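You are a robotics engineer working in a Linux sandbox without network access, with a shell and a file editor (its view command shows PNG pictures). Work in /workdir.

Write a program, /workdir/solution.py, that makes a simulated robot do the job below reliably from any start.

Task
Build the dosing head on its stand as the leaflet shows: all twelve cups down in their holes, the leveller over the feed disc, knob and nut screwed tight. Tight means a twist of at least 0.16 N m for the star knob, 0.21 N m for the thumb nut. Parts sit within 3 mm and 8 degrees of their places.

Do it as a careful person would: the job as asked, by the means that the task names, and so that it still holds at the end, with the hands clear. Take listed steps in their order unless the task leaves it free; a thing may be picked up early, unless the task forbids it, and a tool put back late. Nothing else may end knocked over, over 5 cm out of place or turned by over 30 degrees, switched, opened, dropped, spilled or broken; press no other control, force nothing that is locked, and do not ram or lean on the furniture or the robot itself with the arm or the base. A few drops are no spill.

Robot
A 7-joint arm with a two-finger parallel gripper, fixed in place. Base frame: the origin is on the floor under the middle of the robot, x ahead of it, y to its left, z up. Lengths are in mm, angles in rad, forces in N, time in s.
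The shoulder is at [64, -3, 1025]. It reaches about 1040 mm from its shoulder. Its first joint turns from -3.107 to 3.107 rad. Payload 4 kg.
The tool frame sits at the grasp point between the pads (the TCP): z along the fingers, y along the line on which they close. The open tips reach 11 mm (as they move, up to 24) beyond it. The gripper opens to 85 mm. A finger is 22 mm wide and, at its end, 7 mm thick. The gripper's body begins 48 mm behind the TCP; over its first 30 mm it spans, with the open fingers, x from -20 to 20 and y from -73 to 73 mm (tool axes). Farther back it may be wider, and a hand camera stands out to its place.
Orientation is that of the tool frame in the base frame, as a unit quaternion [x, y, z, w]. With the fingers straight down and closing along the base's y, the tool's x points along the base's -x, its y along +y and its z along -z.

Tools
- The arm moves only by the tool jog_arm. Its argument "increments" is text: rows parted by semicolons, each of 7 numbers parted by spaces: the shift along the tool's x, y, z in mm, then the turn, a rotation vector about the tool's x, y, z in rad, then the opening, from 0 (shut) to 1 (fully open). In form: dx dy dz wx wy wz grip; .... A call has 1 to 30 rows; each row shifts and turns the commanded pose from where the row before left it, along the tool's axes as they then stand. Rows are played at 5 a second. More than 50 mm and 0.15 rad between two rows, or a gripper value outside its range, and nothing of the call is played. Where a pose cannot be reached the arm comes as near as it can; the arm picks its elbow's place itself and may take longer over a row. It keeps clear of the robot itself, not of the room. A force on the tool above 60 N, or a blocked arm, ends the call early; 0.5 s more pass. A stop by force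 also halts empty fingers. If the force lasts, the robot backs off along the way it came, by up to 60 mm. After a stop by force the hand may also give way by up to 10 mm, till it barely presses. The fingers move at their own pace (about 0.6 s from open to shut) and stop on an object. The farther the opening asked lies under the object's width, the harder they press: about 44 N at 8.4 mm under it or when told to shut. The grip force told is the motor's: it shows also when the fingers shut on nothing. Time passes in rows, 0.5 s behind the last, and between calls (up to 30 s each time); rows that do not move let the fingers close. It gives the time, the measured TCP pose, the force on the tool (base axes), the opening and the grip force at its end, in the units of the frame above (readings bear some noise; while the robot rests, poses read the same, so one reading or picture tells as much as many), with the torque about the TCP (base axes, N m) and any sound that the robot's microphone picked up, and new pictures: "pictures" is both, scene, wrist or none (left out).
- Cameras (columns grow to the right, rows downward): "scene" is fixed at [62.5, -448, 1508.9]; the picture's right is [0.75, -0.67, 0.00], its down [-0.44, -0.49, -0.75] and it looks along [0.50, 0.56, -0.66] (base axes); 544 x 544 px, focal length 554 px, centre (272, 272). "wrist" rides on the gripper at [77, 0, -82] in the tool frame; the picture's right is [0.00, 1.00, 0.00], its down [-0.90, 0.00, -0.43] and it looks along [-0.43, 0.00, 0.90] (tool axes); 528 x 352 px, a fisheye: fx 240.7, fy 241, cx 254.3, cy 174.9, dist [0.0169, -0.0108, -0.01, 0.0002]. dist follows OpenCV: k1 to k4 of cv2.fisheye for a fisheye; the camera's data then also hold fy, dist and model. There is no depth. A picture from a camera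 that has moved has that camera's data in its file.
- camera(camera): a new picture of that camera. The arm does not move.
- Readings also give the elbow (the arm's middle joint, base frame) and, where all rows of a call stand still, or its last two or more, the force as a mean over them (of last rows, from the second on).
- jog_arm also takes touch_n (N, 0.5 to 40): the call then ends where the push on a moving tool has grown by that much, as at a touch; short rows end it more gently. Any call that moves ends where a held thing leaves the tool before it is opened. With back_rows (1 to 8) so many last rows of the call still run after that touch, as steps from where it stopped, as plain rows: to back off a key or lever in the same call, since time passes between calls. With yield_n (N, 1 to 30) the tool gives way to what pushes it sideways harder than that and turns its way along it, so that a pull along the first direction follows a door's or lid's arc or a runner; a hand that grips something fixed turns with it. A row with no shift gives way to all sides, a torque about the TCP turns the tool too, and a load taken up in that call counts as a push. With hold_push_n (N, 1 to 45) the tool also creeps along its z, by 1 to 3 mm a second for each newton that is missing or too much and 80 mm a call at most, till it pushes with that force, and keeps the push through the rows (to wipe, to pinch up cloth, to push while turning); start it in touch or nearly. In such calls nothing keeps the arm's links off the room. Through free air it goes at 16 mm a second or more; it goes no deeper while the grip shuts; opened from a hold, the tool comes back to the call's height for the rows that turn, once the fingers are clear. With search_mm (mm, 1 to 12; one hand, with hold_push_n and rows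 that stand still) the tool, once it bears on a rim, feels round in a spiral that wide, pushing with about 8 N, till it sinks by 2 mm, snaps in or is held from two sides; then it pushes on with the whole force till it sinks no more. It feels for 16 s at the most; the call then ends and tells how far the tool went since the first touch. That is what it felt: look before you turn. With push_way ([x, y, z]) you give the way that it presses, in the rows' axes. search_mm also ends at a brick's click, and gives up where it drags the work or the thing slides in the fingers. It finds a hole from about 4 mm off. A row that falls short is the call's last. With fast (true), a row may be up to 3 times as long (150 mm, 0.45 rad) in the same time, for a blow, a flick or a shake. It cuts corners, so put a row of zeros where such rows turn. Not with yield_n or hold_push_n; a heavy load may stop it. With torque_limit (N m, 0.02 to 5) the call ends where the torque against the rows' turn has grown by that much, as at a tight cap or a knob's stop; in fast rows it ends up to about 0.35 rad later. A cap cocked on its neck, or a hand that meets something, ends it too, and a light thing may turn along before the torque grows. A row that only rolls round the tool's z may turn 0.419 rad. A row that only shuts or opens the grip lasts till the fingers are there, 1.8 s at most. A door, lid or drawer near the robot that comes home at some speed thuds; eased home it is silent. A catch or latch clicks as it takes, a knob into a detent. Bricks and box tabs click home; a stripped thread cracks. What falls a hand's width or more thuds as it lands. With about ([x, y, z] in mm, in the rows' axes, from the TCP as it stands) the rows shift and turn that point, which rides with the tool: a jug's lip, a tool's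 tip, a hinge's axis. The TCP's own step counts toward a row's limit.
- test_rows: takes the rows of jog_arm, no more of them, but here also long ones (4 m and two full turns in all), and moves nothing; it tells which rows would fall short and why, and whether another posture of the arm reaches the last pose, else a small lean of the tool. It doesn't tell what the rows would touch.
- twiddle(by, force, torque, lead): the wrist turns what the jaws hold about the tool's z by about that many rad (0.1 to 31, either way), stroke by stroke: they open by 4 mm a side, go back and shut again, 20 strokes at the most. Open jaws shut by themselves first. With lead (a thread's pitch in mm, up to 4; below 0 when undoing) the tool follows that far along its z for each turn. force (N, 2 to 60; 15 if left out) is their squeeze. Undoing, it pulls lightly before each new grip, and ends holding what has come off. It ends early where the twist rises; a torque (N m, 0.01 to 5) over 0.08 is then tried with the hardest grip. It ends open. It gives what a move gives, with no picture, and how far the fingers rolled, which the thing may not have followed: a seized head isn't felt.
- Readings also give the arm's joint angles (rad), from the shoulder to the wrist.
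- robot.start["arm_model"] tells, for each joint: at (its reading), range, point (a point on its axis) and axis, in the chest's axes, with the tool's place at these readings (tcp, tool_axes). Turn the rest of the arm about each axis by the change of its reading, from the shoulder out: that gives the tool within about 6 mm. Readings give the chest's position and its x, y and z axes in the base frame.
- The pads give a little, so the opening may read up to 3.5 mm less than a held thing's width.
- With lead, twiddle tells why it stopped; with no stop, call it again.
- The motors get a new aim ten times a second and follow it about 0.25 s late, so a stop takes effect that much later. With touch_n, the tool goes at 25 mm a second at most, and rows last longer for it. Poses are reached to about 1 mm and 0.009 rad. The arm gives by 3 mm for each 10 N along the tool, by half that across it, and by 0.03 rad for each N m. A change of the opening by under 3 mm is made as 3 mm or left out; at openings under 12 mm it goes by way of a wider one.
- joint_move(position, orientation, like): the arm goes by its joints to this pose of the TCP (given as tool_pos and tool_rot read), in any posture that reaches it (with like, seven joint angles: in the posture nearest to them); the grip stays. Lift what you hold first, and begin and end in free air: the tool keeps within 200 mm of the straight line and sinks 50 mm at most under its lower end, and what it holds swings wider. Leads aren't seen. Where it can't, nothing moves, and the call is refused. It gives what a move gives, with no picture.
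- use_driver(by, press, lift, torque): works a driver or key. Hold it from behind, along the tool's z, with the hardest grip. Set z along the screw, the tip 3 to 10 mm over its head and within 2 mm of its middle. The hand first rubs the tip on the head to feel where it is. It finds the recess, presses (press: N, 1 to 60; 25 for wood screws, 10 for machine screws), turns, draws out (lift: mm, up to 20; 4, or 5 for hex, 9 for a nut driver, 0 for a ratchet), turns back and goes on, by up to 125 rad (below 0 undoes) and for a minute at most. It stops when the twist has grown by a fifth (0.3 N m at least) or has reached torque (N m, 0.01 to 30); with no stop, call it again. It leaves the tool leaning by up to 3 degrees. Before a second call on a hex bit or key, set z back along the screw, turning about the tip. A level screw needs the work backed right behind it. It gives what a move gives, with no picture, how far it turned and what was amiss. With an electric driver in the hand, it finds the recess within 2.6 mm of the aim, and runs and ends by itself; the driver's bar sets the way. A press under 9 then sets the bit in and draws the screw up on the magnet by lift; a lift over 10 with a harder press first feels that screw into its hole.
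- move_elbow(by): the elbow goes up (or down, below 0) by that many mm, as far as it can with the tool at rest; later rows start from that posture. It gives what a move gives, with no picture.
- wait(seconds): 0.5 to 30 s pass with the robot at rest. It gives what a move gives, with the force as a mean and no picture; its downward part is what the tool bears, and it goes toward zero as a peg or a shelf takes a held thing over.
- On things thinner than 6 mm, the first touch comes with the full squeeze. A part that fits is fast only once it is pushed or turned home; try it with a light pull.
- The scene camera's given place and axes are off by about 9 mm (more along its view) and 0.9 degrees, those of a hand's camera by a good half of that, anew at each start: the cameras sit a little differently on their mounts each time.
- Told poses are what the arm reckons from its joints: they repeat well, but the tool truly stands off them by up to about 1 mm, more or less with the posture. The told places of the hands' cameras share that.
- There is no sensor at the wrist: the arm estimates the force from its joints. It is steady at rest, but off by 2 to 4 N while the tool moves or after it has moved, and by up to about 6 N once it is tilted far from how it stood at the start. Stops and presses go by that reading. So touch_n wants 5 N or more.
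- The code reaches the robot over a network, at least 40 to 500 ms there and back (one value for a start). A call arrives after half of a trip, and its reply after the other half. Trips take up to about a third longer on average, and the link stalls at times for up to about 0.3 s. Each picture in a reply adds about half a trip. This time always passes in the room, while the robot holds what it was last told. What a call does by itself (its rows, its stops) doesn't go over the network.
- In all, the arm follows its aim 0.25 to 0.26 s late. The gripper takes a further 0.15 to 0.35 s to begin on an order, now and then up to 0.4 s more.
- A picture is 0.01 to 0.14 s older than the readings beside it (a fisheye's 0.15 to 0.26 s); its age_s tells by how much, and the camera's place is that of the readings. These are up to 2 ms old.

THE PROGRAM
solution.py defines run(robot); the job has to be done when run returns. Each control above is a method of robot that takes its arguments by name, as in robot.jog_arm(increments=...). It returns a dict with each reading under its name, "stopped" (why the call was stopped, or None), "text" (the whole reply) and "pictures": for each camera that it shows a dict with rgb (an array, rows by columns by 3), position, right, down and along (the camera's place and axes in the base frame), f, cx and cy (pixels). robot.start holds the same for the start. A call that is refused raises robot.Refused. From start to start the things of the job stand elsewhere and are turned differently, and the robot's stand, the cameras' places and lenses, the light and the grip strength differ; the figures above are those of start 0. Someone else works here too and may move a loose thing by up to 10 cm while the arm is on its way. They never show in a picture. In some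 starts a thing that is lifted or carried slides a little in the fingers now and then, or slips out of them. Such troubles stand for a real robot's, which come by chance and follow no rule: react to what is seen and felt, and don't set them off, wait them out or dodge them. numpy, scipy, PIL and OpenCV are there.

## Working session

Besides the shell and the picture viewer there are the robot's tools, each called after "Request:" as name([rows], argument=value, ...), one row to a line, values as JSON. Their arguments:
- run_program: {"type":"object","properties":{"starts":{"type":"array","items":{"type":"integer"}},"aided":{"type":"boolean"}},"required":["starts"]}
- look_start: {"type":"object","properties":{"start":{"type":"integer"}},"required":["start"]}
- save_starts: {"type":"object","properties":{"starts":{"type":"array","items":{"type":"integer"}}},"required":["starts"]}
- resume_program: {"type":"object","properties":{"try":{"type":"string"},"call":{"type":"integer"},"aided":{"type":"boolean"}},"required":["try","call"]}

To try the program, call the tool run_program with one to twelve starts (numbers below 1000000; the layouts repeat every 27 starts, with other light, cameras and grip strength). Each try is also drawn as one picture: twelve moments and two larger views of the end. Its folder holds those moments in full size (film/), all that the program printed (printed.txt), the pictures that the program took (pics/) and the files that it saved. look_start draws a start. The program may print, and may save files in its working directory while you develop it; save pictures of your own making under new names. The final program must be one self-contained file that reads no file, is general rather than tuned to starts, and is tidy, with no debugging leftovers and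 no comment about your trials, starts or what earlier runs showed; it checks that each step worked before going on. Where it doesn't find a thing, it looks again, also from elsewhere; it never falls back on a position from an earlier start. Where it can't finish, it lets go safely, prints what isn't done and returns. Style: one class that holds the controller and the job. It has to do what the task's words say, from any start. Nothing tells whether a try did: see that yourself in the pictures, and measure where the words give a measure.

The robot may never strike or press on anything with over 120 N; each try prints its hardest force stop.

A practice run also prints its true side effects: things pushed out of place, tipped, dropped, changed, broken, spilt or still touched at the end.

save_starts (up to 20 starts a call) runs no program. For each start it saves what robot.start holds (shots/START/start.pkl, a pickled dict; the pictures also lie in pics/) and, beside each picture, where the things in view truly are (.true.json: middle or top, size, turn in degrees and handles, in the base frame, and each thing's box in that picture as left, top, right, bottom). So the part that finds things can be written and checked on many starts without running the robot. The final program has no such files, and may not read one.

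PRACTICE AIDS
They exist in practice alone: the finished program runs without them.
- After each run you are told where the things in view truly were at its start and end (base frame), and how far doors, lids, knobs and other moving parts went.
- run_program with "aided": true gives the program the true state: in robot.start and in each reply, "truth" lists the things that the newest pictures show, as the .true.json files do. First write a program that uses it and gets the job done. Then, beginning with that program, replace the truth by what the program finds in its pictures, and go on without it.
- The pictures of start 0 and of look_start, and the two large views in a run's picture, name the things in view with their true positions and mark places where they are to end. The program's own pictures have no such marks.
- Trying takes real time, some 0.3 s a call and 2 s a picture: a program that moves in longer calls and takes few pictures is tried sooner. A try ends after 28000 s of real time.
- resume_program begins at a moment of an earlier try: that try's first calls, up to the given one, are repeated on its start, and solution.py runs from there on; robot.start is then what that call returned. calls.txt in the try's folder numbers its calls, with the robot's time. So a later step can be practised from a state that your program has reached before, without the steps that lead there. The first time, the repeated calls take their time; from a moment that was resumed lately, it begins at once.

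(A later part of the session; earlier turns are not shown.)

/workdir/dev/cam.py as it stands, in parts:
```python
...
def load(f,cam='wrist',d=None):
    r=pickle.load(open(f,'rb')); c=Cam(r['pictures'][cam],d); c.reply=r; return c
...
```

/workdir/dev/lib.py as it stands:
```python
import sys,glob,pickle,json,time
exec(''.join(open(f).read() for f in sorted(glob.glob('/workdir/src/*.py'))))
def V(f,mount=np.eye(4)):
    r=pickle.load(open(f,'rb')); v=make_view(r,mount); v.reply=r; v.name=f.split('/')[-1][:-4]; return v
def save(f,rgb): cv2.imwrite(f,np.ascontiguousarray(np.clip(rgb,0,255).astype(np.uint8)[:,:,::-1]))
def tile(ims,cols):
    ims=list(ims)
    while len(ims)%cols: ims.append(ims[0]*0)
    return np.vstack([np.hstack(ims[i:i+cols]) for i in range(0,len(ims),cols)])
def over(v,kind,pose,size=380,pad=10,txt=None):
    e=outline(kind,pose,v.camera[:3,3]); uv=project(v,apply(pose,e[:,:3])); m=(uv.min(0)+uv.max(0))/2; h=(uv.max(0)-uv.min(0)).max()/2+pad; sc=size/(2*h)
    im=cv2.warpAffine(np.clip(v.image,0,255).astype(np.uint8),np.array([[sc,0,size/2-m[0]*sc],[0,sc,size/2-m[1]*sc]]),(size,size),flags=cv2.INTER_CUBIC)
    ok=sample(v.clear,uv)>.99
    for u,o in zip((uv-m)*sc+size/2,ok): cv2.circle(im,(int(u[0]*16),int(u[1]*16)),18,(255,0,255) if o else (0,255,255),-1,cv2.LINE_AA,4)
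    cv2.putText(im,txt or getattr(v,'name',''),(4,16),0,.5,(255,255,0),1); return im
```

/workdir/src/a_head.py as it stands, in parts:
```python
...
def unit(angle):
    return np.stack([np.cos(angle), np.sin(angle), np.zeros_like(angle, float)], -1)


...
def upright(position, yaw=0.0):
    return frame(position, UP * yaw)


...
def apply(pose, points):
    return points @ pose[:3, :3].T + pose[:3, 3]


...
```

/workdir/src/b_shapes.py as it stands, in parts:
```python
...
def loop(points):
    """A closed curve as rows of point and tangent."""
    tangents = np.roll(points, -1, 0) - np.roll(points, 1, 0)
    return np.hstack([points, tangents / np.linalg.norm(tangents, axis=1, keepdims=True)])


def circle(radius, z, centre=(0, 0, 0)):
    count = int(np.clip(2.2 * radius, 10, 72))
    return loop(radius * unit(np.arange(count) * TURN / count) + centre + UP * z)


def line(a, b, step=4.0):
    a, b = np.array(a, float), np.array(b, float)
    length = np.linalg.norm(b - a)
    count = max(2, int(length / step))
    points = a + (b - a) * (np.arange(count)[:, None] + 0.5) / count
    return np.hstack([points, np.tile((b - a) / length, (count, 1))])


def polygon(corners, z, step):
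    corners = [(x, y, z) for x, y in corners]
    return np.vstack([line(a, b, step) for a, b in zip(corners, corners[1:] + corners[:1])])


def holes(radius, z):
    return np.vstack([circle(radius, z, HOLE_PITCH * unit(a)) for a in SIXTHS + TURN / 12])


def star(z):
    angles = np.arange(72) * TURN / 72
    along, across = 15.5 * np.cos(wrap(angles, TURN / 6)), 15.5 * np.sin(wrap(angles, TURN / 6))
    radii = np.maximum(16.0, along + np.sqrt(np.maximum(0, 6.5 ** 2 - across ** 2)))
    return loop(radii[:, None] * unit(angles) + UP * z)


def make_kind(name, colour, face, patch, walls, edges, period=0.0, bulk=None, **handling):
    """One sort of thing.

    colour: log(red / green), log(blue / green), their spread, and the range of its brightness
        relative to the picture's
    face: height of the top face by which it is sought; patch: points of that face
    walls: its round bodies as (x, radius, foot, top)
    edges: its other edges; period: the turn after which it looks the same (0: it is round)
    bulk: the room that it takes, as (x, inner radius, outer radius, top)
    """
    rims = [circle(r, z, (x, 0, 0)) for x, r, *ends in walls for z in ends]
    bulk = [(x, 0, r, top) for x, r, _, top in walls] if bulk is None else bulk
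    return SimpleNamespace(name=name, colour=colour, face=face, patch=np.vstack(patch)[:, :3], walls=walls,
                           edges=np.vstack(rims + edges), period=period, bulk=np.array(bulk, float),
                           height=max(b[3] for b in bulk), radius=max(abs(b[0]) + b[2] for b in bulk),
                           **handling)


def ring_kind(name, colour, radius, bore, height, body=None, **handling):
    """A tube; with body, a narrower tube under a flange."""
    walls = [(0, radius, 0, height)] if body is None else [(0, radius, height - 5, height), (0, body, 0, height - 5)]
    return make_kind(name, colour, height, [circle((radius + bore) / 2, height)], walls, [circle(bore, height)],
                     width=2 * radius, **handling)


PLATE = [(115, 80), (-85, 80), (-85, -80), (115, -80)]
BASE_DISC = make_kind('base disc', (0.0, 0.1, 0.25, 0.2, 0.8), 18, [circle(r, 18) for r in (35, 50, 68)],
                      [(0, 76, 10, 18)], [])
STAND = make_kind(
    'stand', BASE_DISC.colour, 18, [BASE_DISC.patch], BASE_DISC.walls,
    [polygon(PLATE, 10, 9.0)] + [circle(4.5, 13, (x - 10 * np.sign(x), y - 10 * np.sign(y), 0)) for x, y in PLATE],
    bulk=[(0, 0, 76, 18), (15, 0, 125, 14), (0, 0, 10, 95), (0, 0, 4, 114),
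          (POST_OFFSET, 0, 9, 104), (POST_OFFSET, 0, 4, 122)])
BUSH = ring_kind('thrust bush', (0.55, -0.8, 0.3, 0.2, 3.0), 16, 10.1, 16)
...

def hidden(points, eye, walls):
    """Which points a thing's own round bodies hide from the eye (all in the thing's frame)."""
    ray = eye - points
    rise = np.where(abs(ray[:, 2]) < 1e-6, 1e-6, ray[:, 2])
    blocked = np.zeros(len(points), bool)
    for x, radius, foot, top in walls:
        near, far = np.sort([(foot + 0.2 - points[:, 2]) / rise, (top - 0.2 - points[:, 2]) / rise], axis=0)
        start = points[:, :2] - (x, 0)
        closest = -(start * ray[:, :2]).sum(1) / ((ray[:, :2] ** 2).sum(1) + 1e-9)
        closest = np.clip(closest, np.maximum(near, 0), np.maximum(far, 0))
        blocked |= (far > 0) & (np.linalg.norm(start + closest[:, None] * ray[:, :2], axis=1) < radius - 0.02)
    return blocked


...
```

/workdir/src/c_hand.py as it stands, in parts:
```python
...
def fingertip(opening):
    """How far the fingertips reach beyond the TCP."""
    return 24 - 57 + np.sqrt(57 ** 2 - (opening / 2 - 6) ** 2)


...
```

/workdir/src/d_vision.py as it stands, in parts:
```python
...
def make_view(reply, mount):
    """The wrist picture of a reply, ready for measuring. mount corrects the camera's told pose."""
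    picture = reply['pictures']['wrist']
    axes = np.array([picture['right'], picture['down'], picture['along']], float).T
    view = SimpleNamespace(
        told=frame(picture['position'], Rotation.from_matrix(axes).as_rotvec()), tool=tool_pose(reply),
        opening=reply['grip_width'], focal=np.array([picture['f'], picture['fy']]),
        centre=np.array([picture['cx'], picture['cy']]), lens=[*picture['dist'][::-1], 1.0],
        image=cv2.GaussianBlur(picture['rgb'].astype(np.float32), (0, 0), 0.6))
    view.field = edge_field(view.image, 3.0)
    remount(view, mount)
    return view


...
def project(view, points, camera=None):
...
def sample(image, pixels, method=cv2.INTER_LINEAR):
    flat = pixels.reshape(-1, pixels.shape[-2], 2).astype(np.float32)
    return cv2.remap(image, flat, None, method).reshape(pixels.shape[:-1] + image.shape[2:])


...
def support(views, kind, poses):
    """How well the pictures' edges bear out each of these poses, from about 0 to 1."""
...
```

View /workdir/v/a.png

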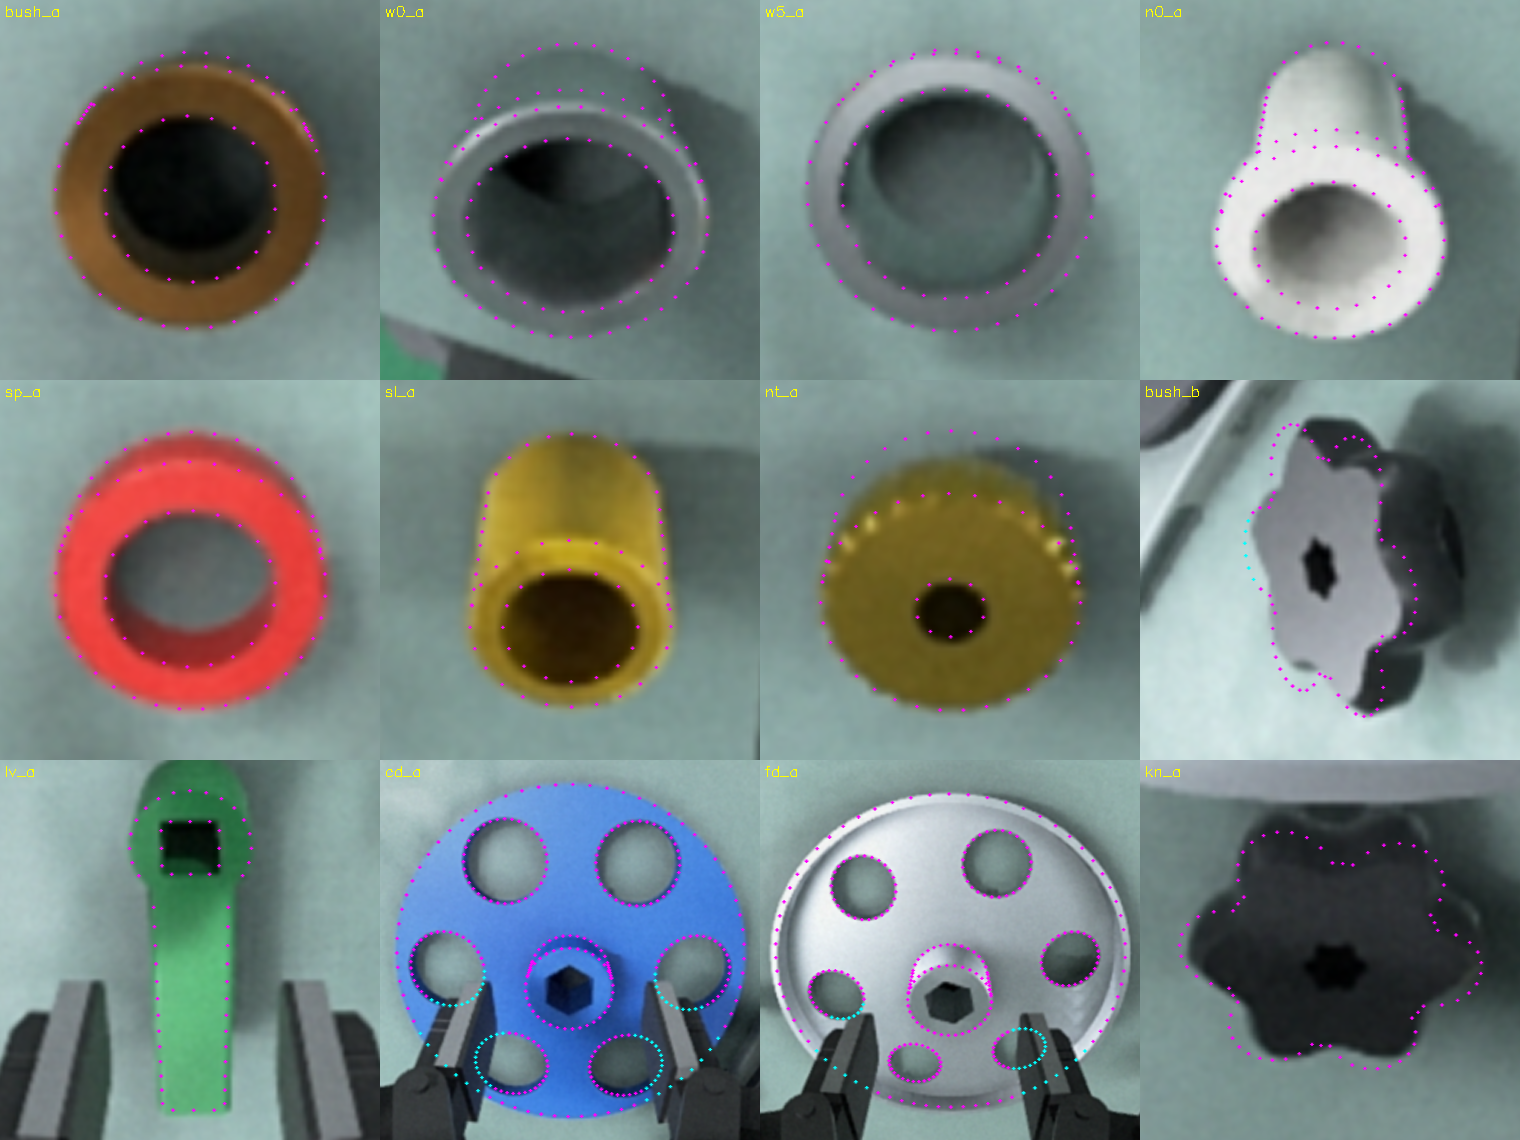

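```bash
cd /workdir; cat > /tmp/a.py <<'E'
import sys; sys.path.insert(0,'dev')
from lib import *
m=pickle.load(open('dev/cal007.pkl','rb'))[0][1]
fs=[f for d in ('004','005','006','007','008','009') for f in sorted(glob.glob(f'runs/{d}_start0/*.pkl'))]
R=[(f,pickle.load(open(f,'rb'))) for f in fs]; R=[(f,r) for f,r in R if 'wrist' in r.get('pictures',{}) and 'grip_width' in r]
def plane(v,o,ex,ey,n,res):
    a,b=np.meshgrid((np.arange(n)-(n-1)/2)*res,(np.arange(n)-(n-1)/2)*res)
    return sample(v.image,project(v,np.array(o)+a[...,None]*ex+b[...,None]*ey),cv2.INTER_CUBIC)
def pickv(xy,z,lo,hi,n,early=False):
    L=[]
    for f,r in R:
        if early and '009' in f: continue
        p=r['pictures']['wrist']; d=np.array([*xy,z])-p['position']; D=np.linalg.norm(d); ang=np.degrees(np.arccos(-d[2]/D))
        if lo<=ang<=hi and d@p['along']/D>.62 and -.5<d@p['down']/D<.2: L.append((D,f))
    return [V(f,m) for D,f in sorted(L)[:n]]
ims=[]
for v in pickv((542.3,193),762,0,22,2):
    im=(255*(plane(v,(542.3,193,762),np.array([1,0,0]),np.array([0,-1,0]),380,.14)/255)**.6).astype(np.uint8)
    a=np.arange(120)*TURN/120; r=19.3+2.7*np.cos(6*(a+np.radians(21)))
    for x,y in zip(r*np.cos(a),r*np.sin(a)): cv2.circle(im,(int(189.5+x/.14),int(189.5-y/.14)),1,(255,0,255),-1)
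    ims.append(im)
for xy,h,early in [((542.3,193),22,0),((437.2,30.1),16,0),((429,151),28,1),((530,316.5),47,0),((541,91),47,0)]:
    for v in pickv(xy,740+h,50,90,2,early):
        d=np.array([*xy,0])-v.camera[:3,3]*[1,1,0]; d/=np.linalg.norm(d); ex=np.array([d[1],-d[0],0]); res=.16
        im=(255*(np.clip(plane(v,(*xy,763),ex,-UP,380,res),0,255)/255)**.7).astype(np.uint8)
        for z in range(740,792,2): y=int(189.5-(z-763)/res); cv2.line(im,(0,y),(25 if z%10==0 else 10,y),(255,0,0),1); cv2.line(im,(379,y),(379-(25 if z%10==0 else 10),y),(255,0,0),1)
        for x in range(-25,26,5): cv2.line(im,(int(189.5+x/res),379),(int(189.5+x/res),365),(255,0,0),1)
        e=v.camera[:3,3]-[*xy,740+h]; cv2.putText(im,'%d deg'%np.degrees(np.arccos(e[2]/np.linalg.norm(e))),(30,16),0,.5,(255,255,0),1); ims.append(im)
save('v/a.png',tile(ims,4))
E
python3 /tmp/a.py
```

```text
/tmp/a.py:18: RuntimeWarning: invalid value encountered in power
  im=(255*(plane(v,(542.3,193,762),np.array([1,0,0]),np.array([0,-1,0]),380,.14)/255)**.6).astype(np.uint8)
/tmp/a.py:18: RuntimeWarning: invalid value encountered in cast
  im=(255*(plane(v,(542.3,193,762),np.array([1,0,0]),np.array([0,-1,0]),380,.14)/255)**.6).astype(np.uint8)
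```

View /workdir/v/a.png

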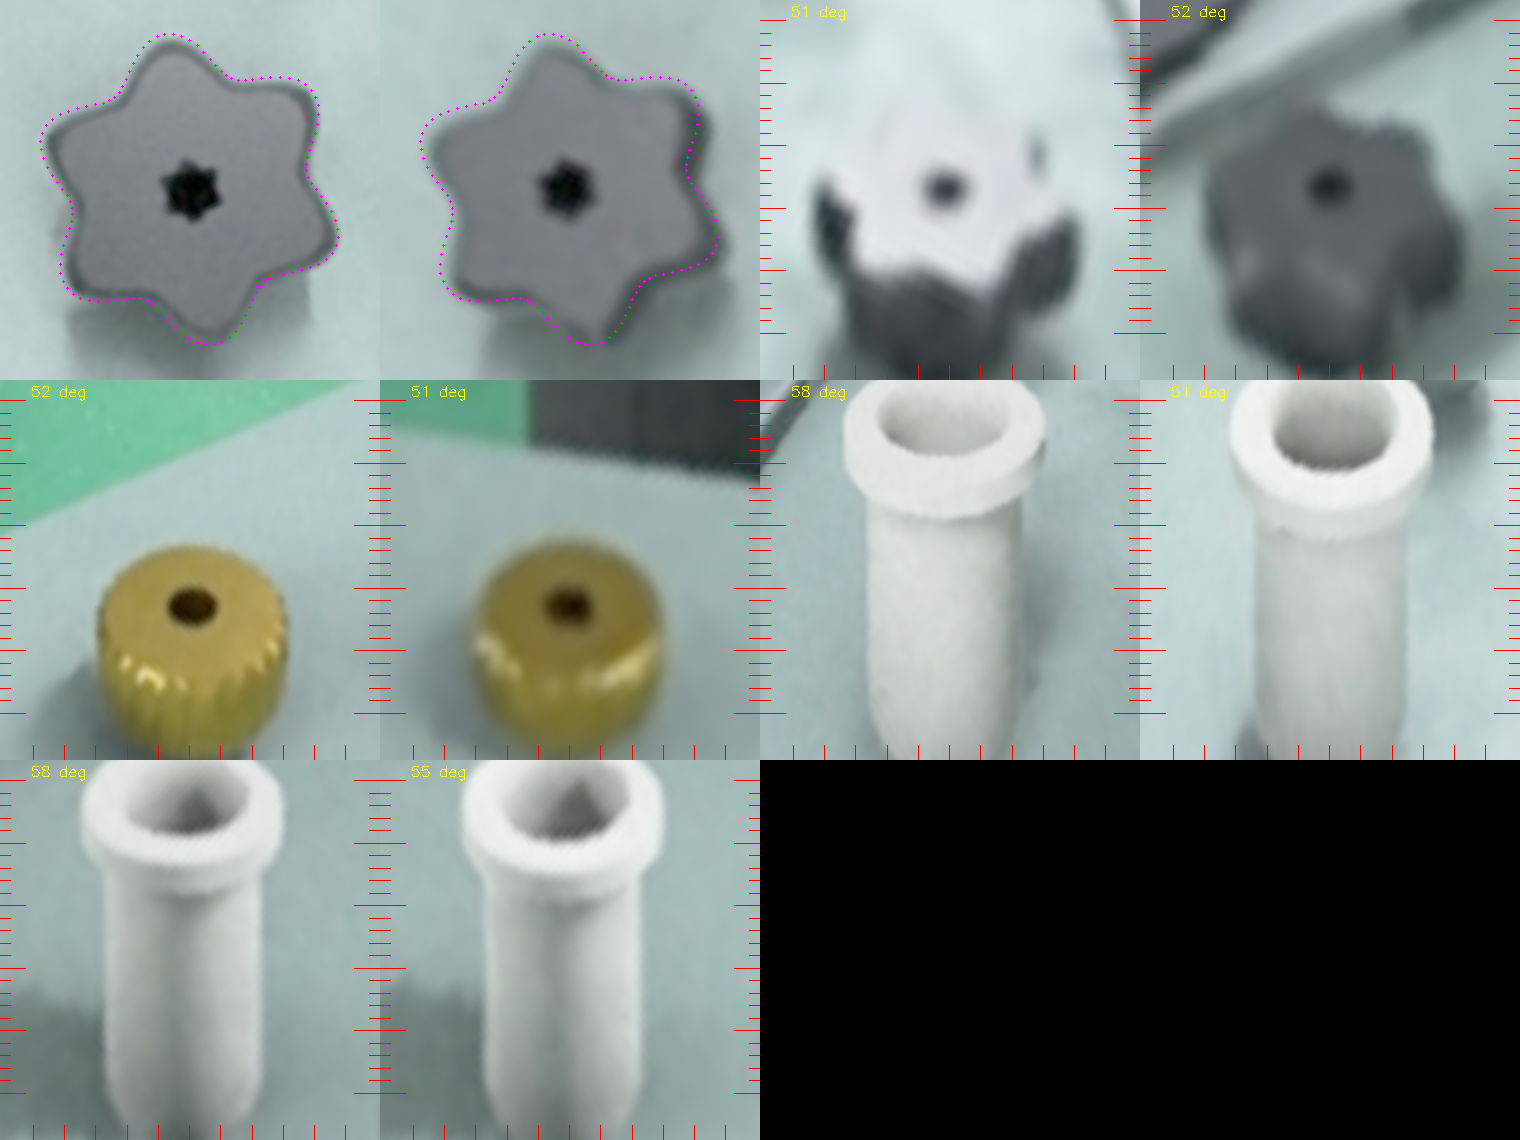

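```bash
cd /workdir; python3 - <<'E'
s=open('/workdir/src/b_shapes.py').read()
i=s.index('def star(z):'); j=s.index('def hidden(')
new='''def star(z):
    angles = np.arange(60) * TURN / 60
    return loop((18.7 + 2.7 * np.cos(6 * angles))[:, None] * unit(angles) + UP * z)


def make_kind(name, colour, face, patch, walls, edges, period=0.0, bulk=None, grips=()):
    """One sort of thing.

    colour: log(red / green), log(blue / green), their spread, and the range of its brightness
        relative to the picture's
    face: height of the top face by which it is sought; patch: points of that face
    walls: its round bodies as (x, radius, foot, top)
    edges: its other edges; period: the turn after which it looks the same (0: it is round)
    bulk: the room that it takes, as (x, inner radius, outer radius, top)
    grips: the ways to hold it
    """
    rims = [circle(r, z, (x, 0, 0)) for x, r, *ends in walls for z in ends]
    bulk = [(x, 0, r, top) for x, r, _, top in walls] if bulk is None else bulk
    return SimpleNamespace(name=name, colour=colour, face=face, patch=np.vstack(patch)[:, :3], walls=walls,
                           edges=np.vstack(rims + edges), period=period, bulk=bulk, grips=grips,
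                           height=max(b[3] for b in bulk), radius=max(abs(b[0]) + b[2] for b in bulk))


def make_grip(width, tips, floor=0.0, x=0.0, headings=None):
    """The fingers close to width at x, their tips at the height tips and clear of the height floor."""
    return SimpleNamespace(width=width, tips=tips, floor=floor, x=x, headings=headings)


def ring_kind(name, colour, bore, walls, tips):
    _, radius, _, height = walls[0]
    return make_kind(name, colour, height, [circle((radius + bore) / 2, height)], walls, [circle(bore, height)],
                     grips=[make_grip(2 * radius, tips)])


PLATE = [(115, 80), (-85, 80), (-85, -80), (115, -80)]
BASE_DISC = make_kind('base disc', (-0.02, 0.03, 0.15, 0.3, 0.8), 18, [circle(r, 18) for r in (35, 50, 68)],
                      [(0, 76, 10, 18)], [])
STAND = make_kind(
    'stand', BASE_DISC.colour, 18, [BASE_DISC.patch], BASE_DISC.walls,
    [polygon(PLATE, 10, 9.0)] + [circle(4.5, 13, (x - 10 * np.sign(x), y - 10 * np.sign(y), 0)) for x, y in PLATE],
    bulk=[(0, 0, 76, 18), (0, 0, 9.6, 96), (0, 0, 4, 114), (POST_OFFSET, 0, 9, 58), (POST_OFFSET, 0, 7, 106),
          (POST_OFFSET, 0, 4, 122)])
BUSH = ring_kind('thrust bush', (0.3, -0.55, 0.25, 0.3, 3.0), 10.1, [(0, 16, 0, 16)], 4)
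SPACER = ring_kind('dose spacer', (0.9, -0.05, 0.4, 0.3, 3.0), 10.1, [(0, 16, 0, 12)], 3)
SLEEVE = ring_kind('post sleeve', (0.08, -0.8, 0.35, 0.5, 3.0), 7.4, [(0, 11, 0, 26)], 11)
NUT = ring_kind('thumb nut', (0.16, -0.9, 0.3, 0.3, 3.0), 4, [(0, 15, 6, 16)], 5)
WIDE_CUP = ring_kind('wide cup', (-0.06, -0.02, 0.16, 0.4, 3.0), 14.3, [(0, 19, 23, 28), (0, 16, 0, 23)], 17)
NARROW_CUP = ring_kind('narrow cup', (0.0, -0.02, 0.13, 1.15, 3.0), 10.6, [(0, 16, 42, 47), (0, 12.3, 0, 42)], 35)
CUP_DISC = make_kind(
    'cup disc', (-0.42, 0.36, 0.28, 0.3, 3.0), 8, [circle(27, 8), circle(71, 8)], [(0, 75, 0, 8), (0, 16, 8, 26)],
    [holes(16.6, 8)], TURN / 6, grips=[make_grip(32, 12, floor=8)])
FEED_DISC = make_kind(
    'feed disc', (-0.03, 0.0, 0.14, 0.85, 3.0), 6, [circle(27, 6), circle(68, 6)], [(0, 16, 6, 24)],
    [holes(12.9, 6), circle(76, 12)], TURN / 6, bulk=[(0, 0, 75, 6), (0, 72, 76, 12), (0, 0, 16, 24)],
    grips=[make_grip(32, 10, floor=6)])
KNOB = make_kind(
    'star knob', (-0.02, 0.0, 0.16, 0.05, 0.75), 22, [circle(8, 22), circle(14, 22)], [],
    [star(22), circle(3.9, 22), circle(3.9, 22)], TURN / 6, bulk=[(0, 0, 22, 22)], grips=[make_grip(44, 8)])
LEVELLER = make_kind(
    'leveller', (-0.7, -0.46, 0.28, 0.3, 3.0), 20, [line((-62, 0, 20), (-8, 0, 20))], [],
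    [circle(11, 20)[circle(11, 20)[:, 0] > -6], polygon([(5.2, 5.2), (-5.2, 5.2), (-5.2, -5.2), (5.2, -5.2)], 20, 2.0),
     line((-10, 7.7, 20), (-65, 7.7, 20)), line((-10, -7.7, 20), (-65, -7.7, 20)), line((-65, -7, 20), (-65, 7, 20))],
    TURN, bulk=[(0, 0, 11, 20)] + [(x, 0, 8, 20) for x in range(-58, -10, 6)],
    grips=[make_grip(16, 8, x=-24, headings=(0, np.pi)), make_grip(76, 8, x=-27, headings=(np.pi / 2, -np.pi / 2))])
COUNTS = [(CUP_DISC, 1), (FEED_DISC, 1), (LEVELLER, 1), (SPACER, 1), (KNOB, 1), (SLEEVE, 1), (BUSH, 1), (NUT, 1),
          (NARROW_CUP, 6), (WIDE_CUP, 6)]


'''
open('/workdir/src/b_shapes.py','w').write(s[:i]+new+s[j:])
E
cat > /tmp/a.py <<'E'
import sys,os; sys.path.insert(0,'dev')
from lib import *
np.set_printoptions(suppress=True,linewidth=200)
m=pickle.load(open('dev/cal007.pkl','rb'))[0][1]; ims=[]
L=[('008','bush',BUSH,(459,93),0),('008','cd',CUP_DISC,(686,387),22)]+[('009',f'w{i}',WIDE_CUP,xy,0) for i,xy in enumerate([(429,151),(448,378),(545,397),(401,312),(563,585),(521,662)])]+[('010',f'n{i}',NARROW_CUP,xy,0) for i,xy in enumerate([(530,317),(541,91),(570,-261),(619,-196),(800,-170),(430,-112)])]+[('010','sp',SPACER,(439,466),0),('010','fd',FEED_DISC,(676,-32),-110),('011','sl',SLEEVE,(548,-169),0),('011','lv',LEVELLER,(519.7,-108.6),-57),('012','nt',NUT,(437,30),0)]
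for r,n,kind,xy,yaw in L:
    v=V(f'runs/{r}_start0/{n}_b.pkl',m); h=np.arctan2(v.tool[0,1],-v.tool[1,1])
    q=upright((*xy,740),np.radians(yaw) if kind.period else h)
    q=fit([v],kind,q,[2,2,0,0,0,.05 if kind.period else 0]); hold=np.linalg.inv(v.tool)@q; out=''
    for s in 'bcd':
        v=V(f'runs/{r}_start0/{n}_{s}.pkl',m); p0=v.tool@hold
        p=fit([v],kind,p0,[2,2,2,.05,.05,.05 if kind.period else 0]); d=np.linalg.inv(p0)@p
        out+=f' | {(apply(d,UP*kind.height)-UP*kind.height).round(1)} {np.degrees(Rotation.from_matrix(d[:3,:3]).as_rotvec()).round(1)} {support([v],kind,p0)[0]:.2f}'
        if s=='d' and n in 'w0 w2 w4 w5 n0 n2 n4 sl'.split(): ims.append(over(v,kind,p0))
    print(n,'y=%.1f'%apply(hold,UP*kind.height)[1],out)
save('v/a.png',tile(ims,4))
E
python3 /tmp/a.py
```

```text
bush y=0.4  | [ 0.   0.  -0.1] [0.5 0.8 0. ] 0.87 | [ 0.3 -0.1  0.6] [ 0.1  1.3 -0. ] 0.95 | [ 0.2 -0.2 -0.3] [1.6 1.4 0. ] 0.79
cd y=0.6  | [0.3 0.  1.6] [-0.   0.4 -0. ] 0.91 | [0.4 0.2 1. ] [ 0.1  0.6 -0. ] 0.89 | [ 0.7 -0.1  1. ] [ 0.1  0.4 -0. ] 0.87
w0 y=0.9  | [-1.  -0.2 -1.1] [ 0.8  0.4 -0. ] 0.60 | [-0.3 -0.2 -0.6] [ 0.4 -1.2  0. ] 0.59 | [-0.8  0.  -1.7] [1.5 1.  0. ] 0.67
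w1 y=0.6  | [-1.  -0.1 -1.2] [-0.5  1.6  0. ] 0.50 | [-0.7  0.4 -0.8] [0.3 1.7 0. ] 0.45 | [-1.1 -0.1 -1.5] [ 0.1  1.8 -0. ] 0.72
w2 y=1.0  | [-0.7 -0.2 -1.2] [ 0.7 -0.1 -0. ] 0.64 | [-1.1  0.2 -1.5] [ 1.7 -0.4  0. ] 0.56 | [ 0.9  0.4 -0.4] [0.1 1.7 0. ] 0.63
w3 y=0.4  | [-0.8 -0.1 -0.9] [-0.1  2.   0. ] 0.55 | [-1.5 -0.1 -0.2] [0.  1.4 0. ] 0.40 | [-1.1 -0.1 -0.4] [-0.1  1.7  0. ] 0.67
w4 y=-0.5  | [-0.6  0.1 -1.6] [-0.8  1.4 -0. ] 0.58 | [-0.6 -0.6 -1.6] [-1.  -0.2  0. ] 0.73 | [-0.9 -0.7 -1.3] [-1.1 -0.8  0. ] 0.67
w5 y=0.7  | [-0.   0.  -0.3] [ 0.6 -1.5  0. ] 0.69 | [ 0.4 -0.1  0.1] [ 0.9  0.7 -0. ] 0.73 | [ 0.  -0.  -0.4] [ 0.6 -0.5 -0. ] 0.85
n0 y=0.6  | [ 0.5 -0.   0.9] [0.2 1.6 0. ] 0.68 | [-0.3  0.  -0.1] [ 0.2  1.1 -0. ] 0.67 | [-0.3 -0.1 -0.1] [ 0.   1.3 -0. ] 0.52
n1 y=0.5  | [0.8 0.1 1.3] [-0.1  1.6  0. ] 0.70 | [ 0.2 -0.   0.3] [0.  1.5 0. ] 0.65 | [-0.4  0.2  0.2] [ 0.3  1.5 -0. ] 0.57
n2 y=0.4  | [ 0.4 -0.2  0.6] [ 0.4  1.5 -0. ] 0.66 | [ 0.7 -0.3  1.8] [0.5 1.7 0. ] 0.58 | [-0.2  0.1  0.2] [-0.3  1.1  0. ] 0.62
n3 y=0.5  | [ 0.7 -0.2  0.7] [ 0.3  1.4 -0. ] 0.60 | [0.1 0.3 0.4] [-0.1  0.9 -0. ] 0.60 | [-0.4  0.1 -0. ] [ 0.  1. -0.] 0.66
n4 y=0.4  | [-0.4 -0.1 -1. ] [-0.  -0.7  0. ] 0.62 | [-0.3  0.2 -0.9] [-0.4 -0.4  0. ] 0.50 | [0.5 0.3 0.3] [-0.4  0.1 -0. ] 0.72
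n5 y=0.5  | [0.1 0.  0.2] [-0.   1.3  0. ] 0.65 | [-0.3 -0.4 -0.2] [ 0.7 -0.4  0. ] 0.65 | [-0.1  0.  -0.2] [ 0.3  1.4 -0. ] 0.61
sp y=0.3  | [-0.3  0.  -0.6] [0.4 1.6 0. ] 0.92 | [-0.2 -0.6  0.2] [ 0.7 -1.6  0. ] 0.83 | [ 0.3 -0.1 -0.3] [-0.4  1.3 -0. ] 0.78
fd y=0.9  | [-0.1  0.5  1.1] [-0.3 -0.1 -0. ] 0.82 | [-0.3  0.2  1. ] [-0.8 -0.2 -0. ] 0.63 | [-0.5  0.5  1.1] [-0.3 -0.  -0.2] 0.74
sl y=0.6  | [-0.7 -0.  -0. ] [ 0.1 -2.3  0. ] 0.68 | [-0.8  0.3 -0.3] [-0.5 -2.1  0. ] 0.62 | [-0.8  0.2 -0.1] [-0.3 -2.  -0. ] 0.63
lv y=0.5  | [ 0.5 -0.   1.1] [0.3 0.6 0.1] 0.84 | [0.8 0.  1.4] [0.1 0.6 0.1] 0.84 | [0.7 0.1 1.4] [0.4 0.2 0.3] 0.80
nt y=0.5  | [ 0.  -0.   0.6] [-0.2 -3.1 -0. ] 0.73 | [ 0.2 -0.   0.5] [-0.2 -2.9  0. ] 0.68 | [0.3 0.1 0.3] [ 0.1 -3.1  0. ] 0.70
```

View /workdir/v/a.png

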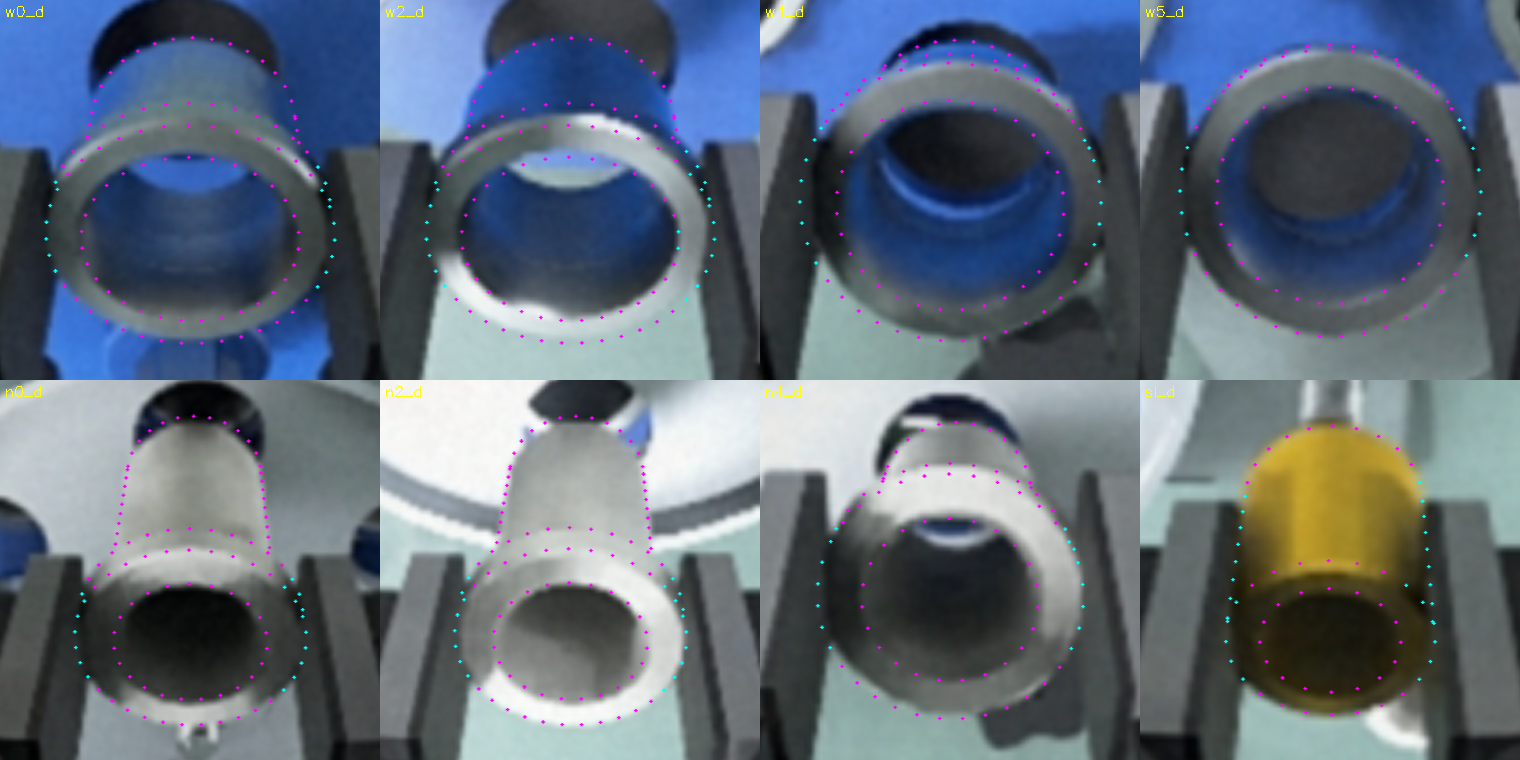

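```bash
cd /workdir; cat > /tmp/a.py <<'E'
import sys,os; sys.path.insert(0,'dev')
from lib import *
cal=pickle.load(open('dev/cal007.pkl','rb')); ims=[]
def pads(w):
    y,z=w/2,fingertip(w); E=[]
    for s in (1,-1):
        E+=[line((11,s*y,z),(11,s*y,z-36),3),line((-11,s*y,z),(-11,s*y,z-36),3),line((11,s*y,z),(-11,s*y,z),3),line((11,s*y,z),(11,s*(y+7.5),z),2),line((11,s*(y+7.5),z),(11,s*(y+7.5),z-36),3)]
    return np.vstack(E)
for s,f in [(0,'007_start0/s00'),(2,'007_start2/s00'),(5,'007_start5/s00'),(0,'008_start0/bush_a'),(0,'011_start0/lv_a'),(0,'011_start0/bush_g') if 0 else (0,'010_start0/w5_h')]:
    v=V(f'runs/{f}.pkl',cal[s][1]); e=pads(v.opening); uv=project(v,apply(v.tool,e[:,:3])); n=len(uv)//2; row=[]
    for u in (uv[n:],uv[:n]):
        m=(u.min(0)+u.max(0))/2; sc=3.2; im=cv2.warpAffine((255*(np.clip(v.image,0,255)/255)**.55).astype(np.uint8),np.array([[sc,0,125-m[0]*sc],[0,sc,215-m[1]*sc]]),(250,430),flags=cv2.INTER_CUBIC)
        for p in (u-m)*sc+[125,215]: cv2.circle(im,(int(p[0]*16),int(p[1]*16)),18,(255,0,255),-1,cv2.LINE_AA,4)
        ims.append(im)
save('v/a.png',tile(ims,6))
E
python3 /tmp/a.py
```

```text
(no output)
```

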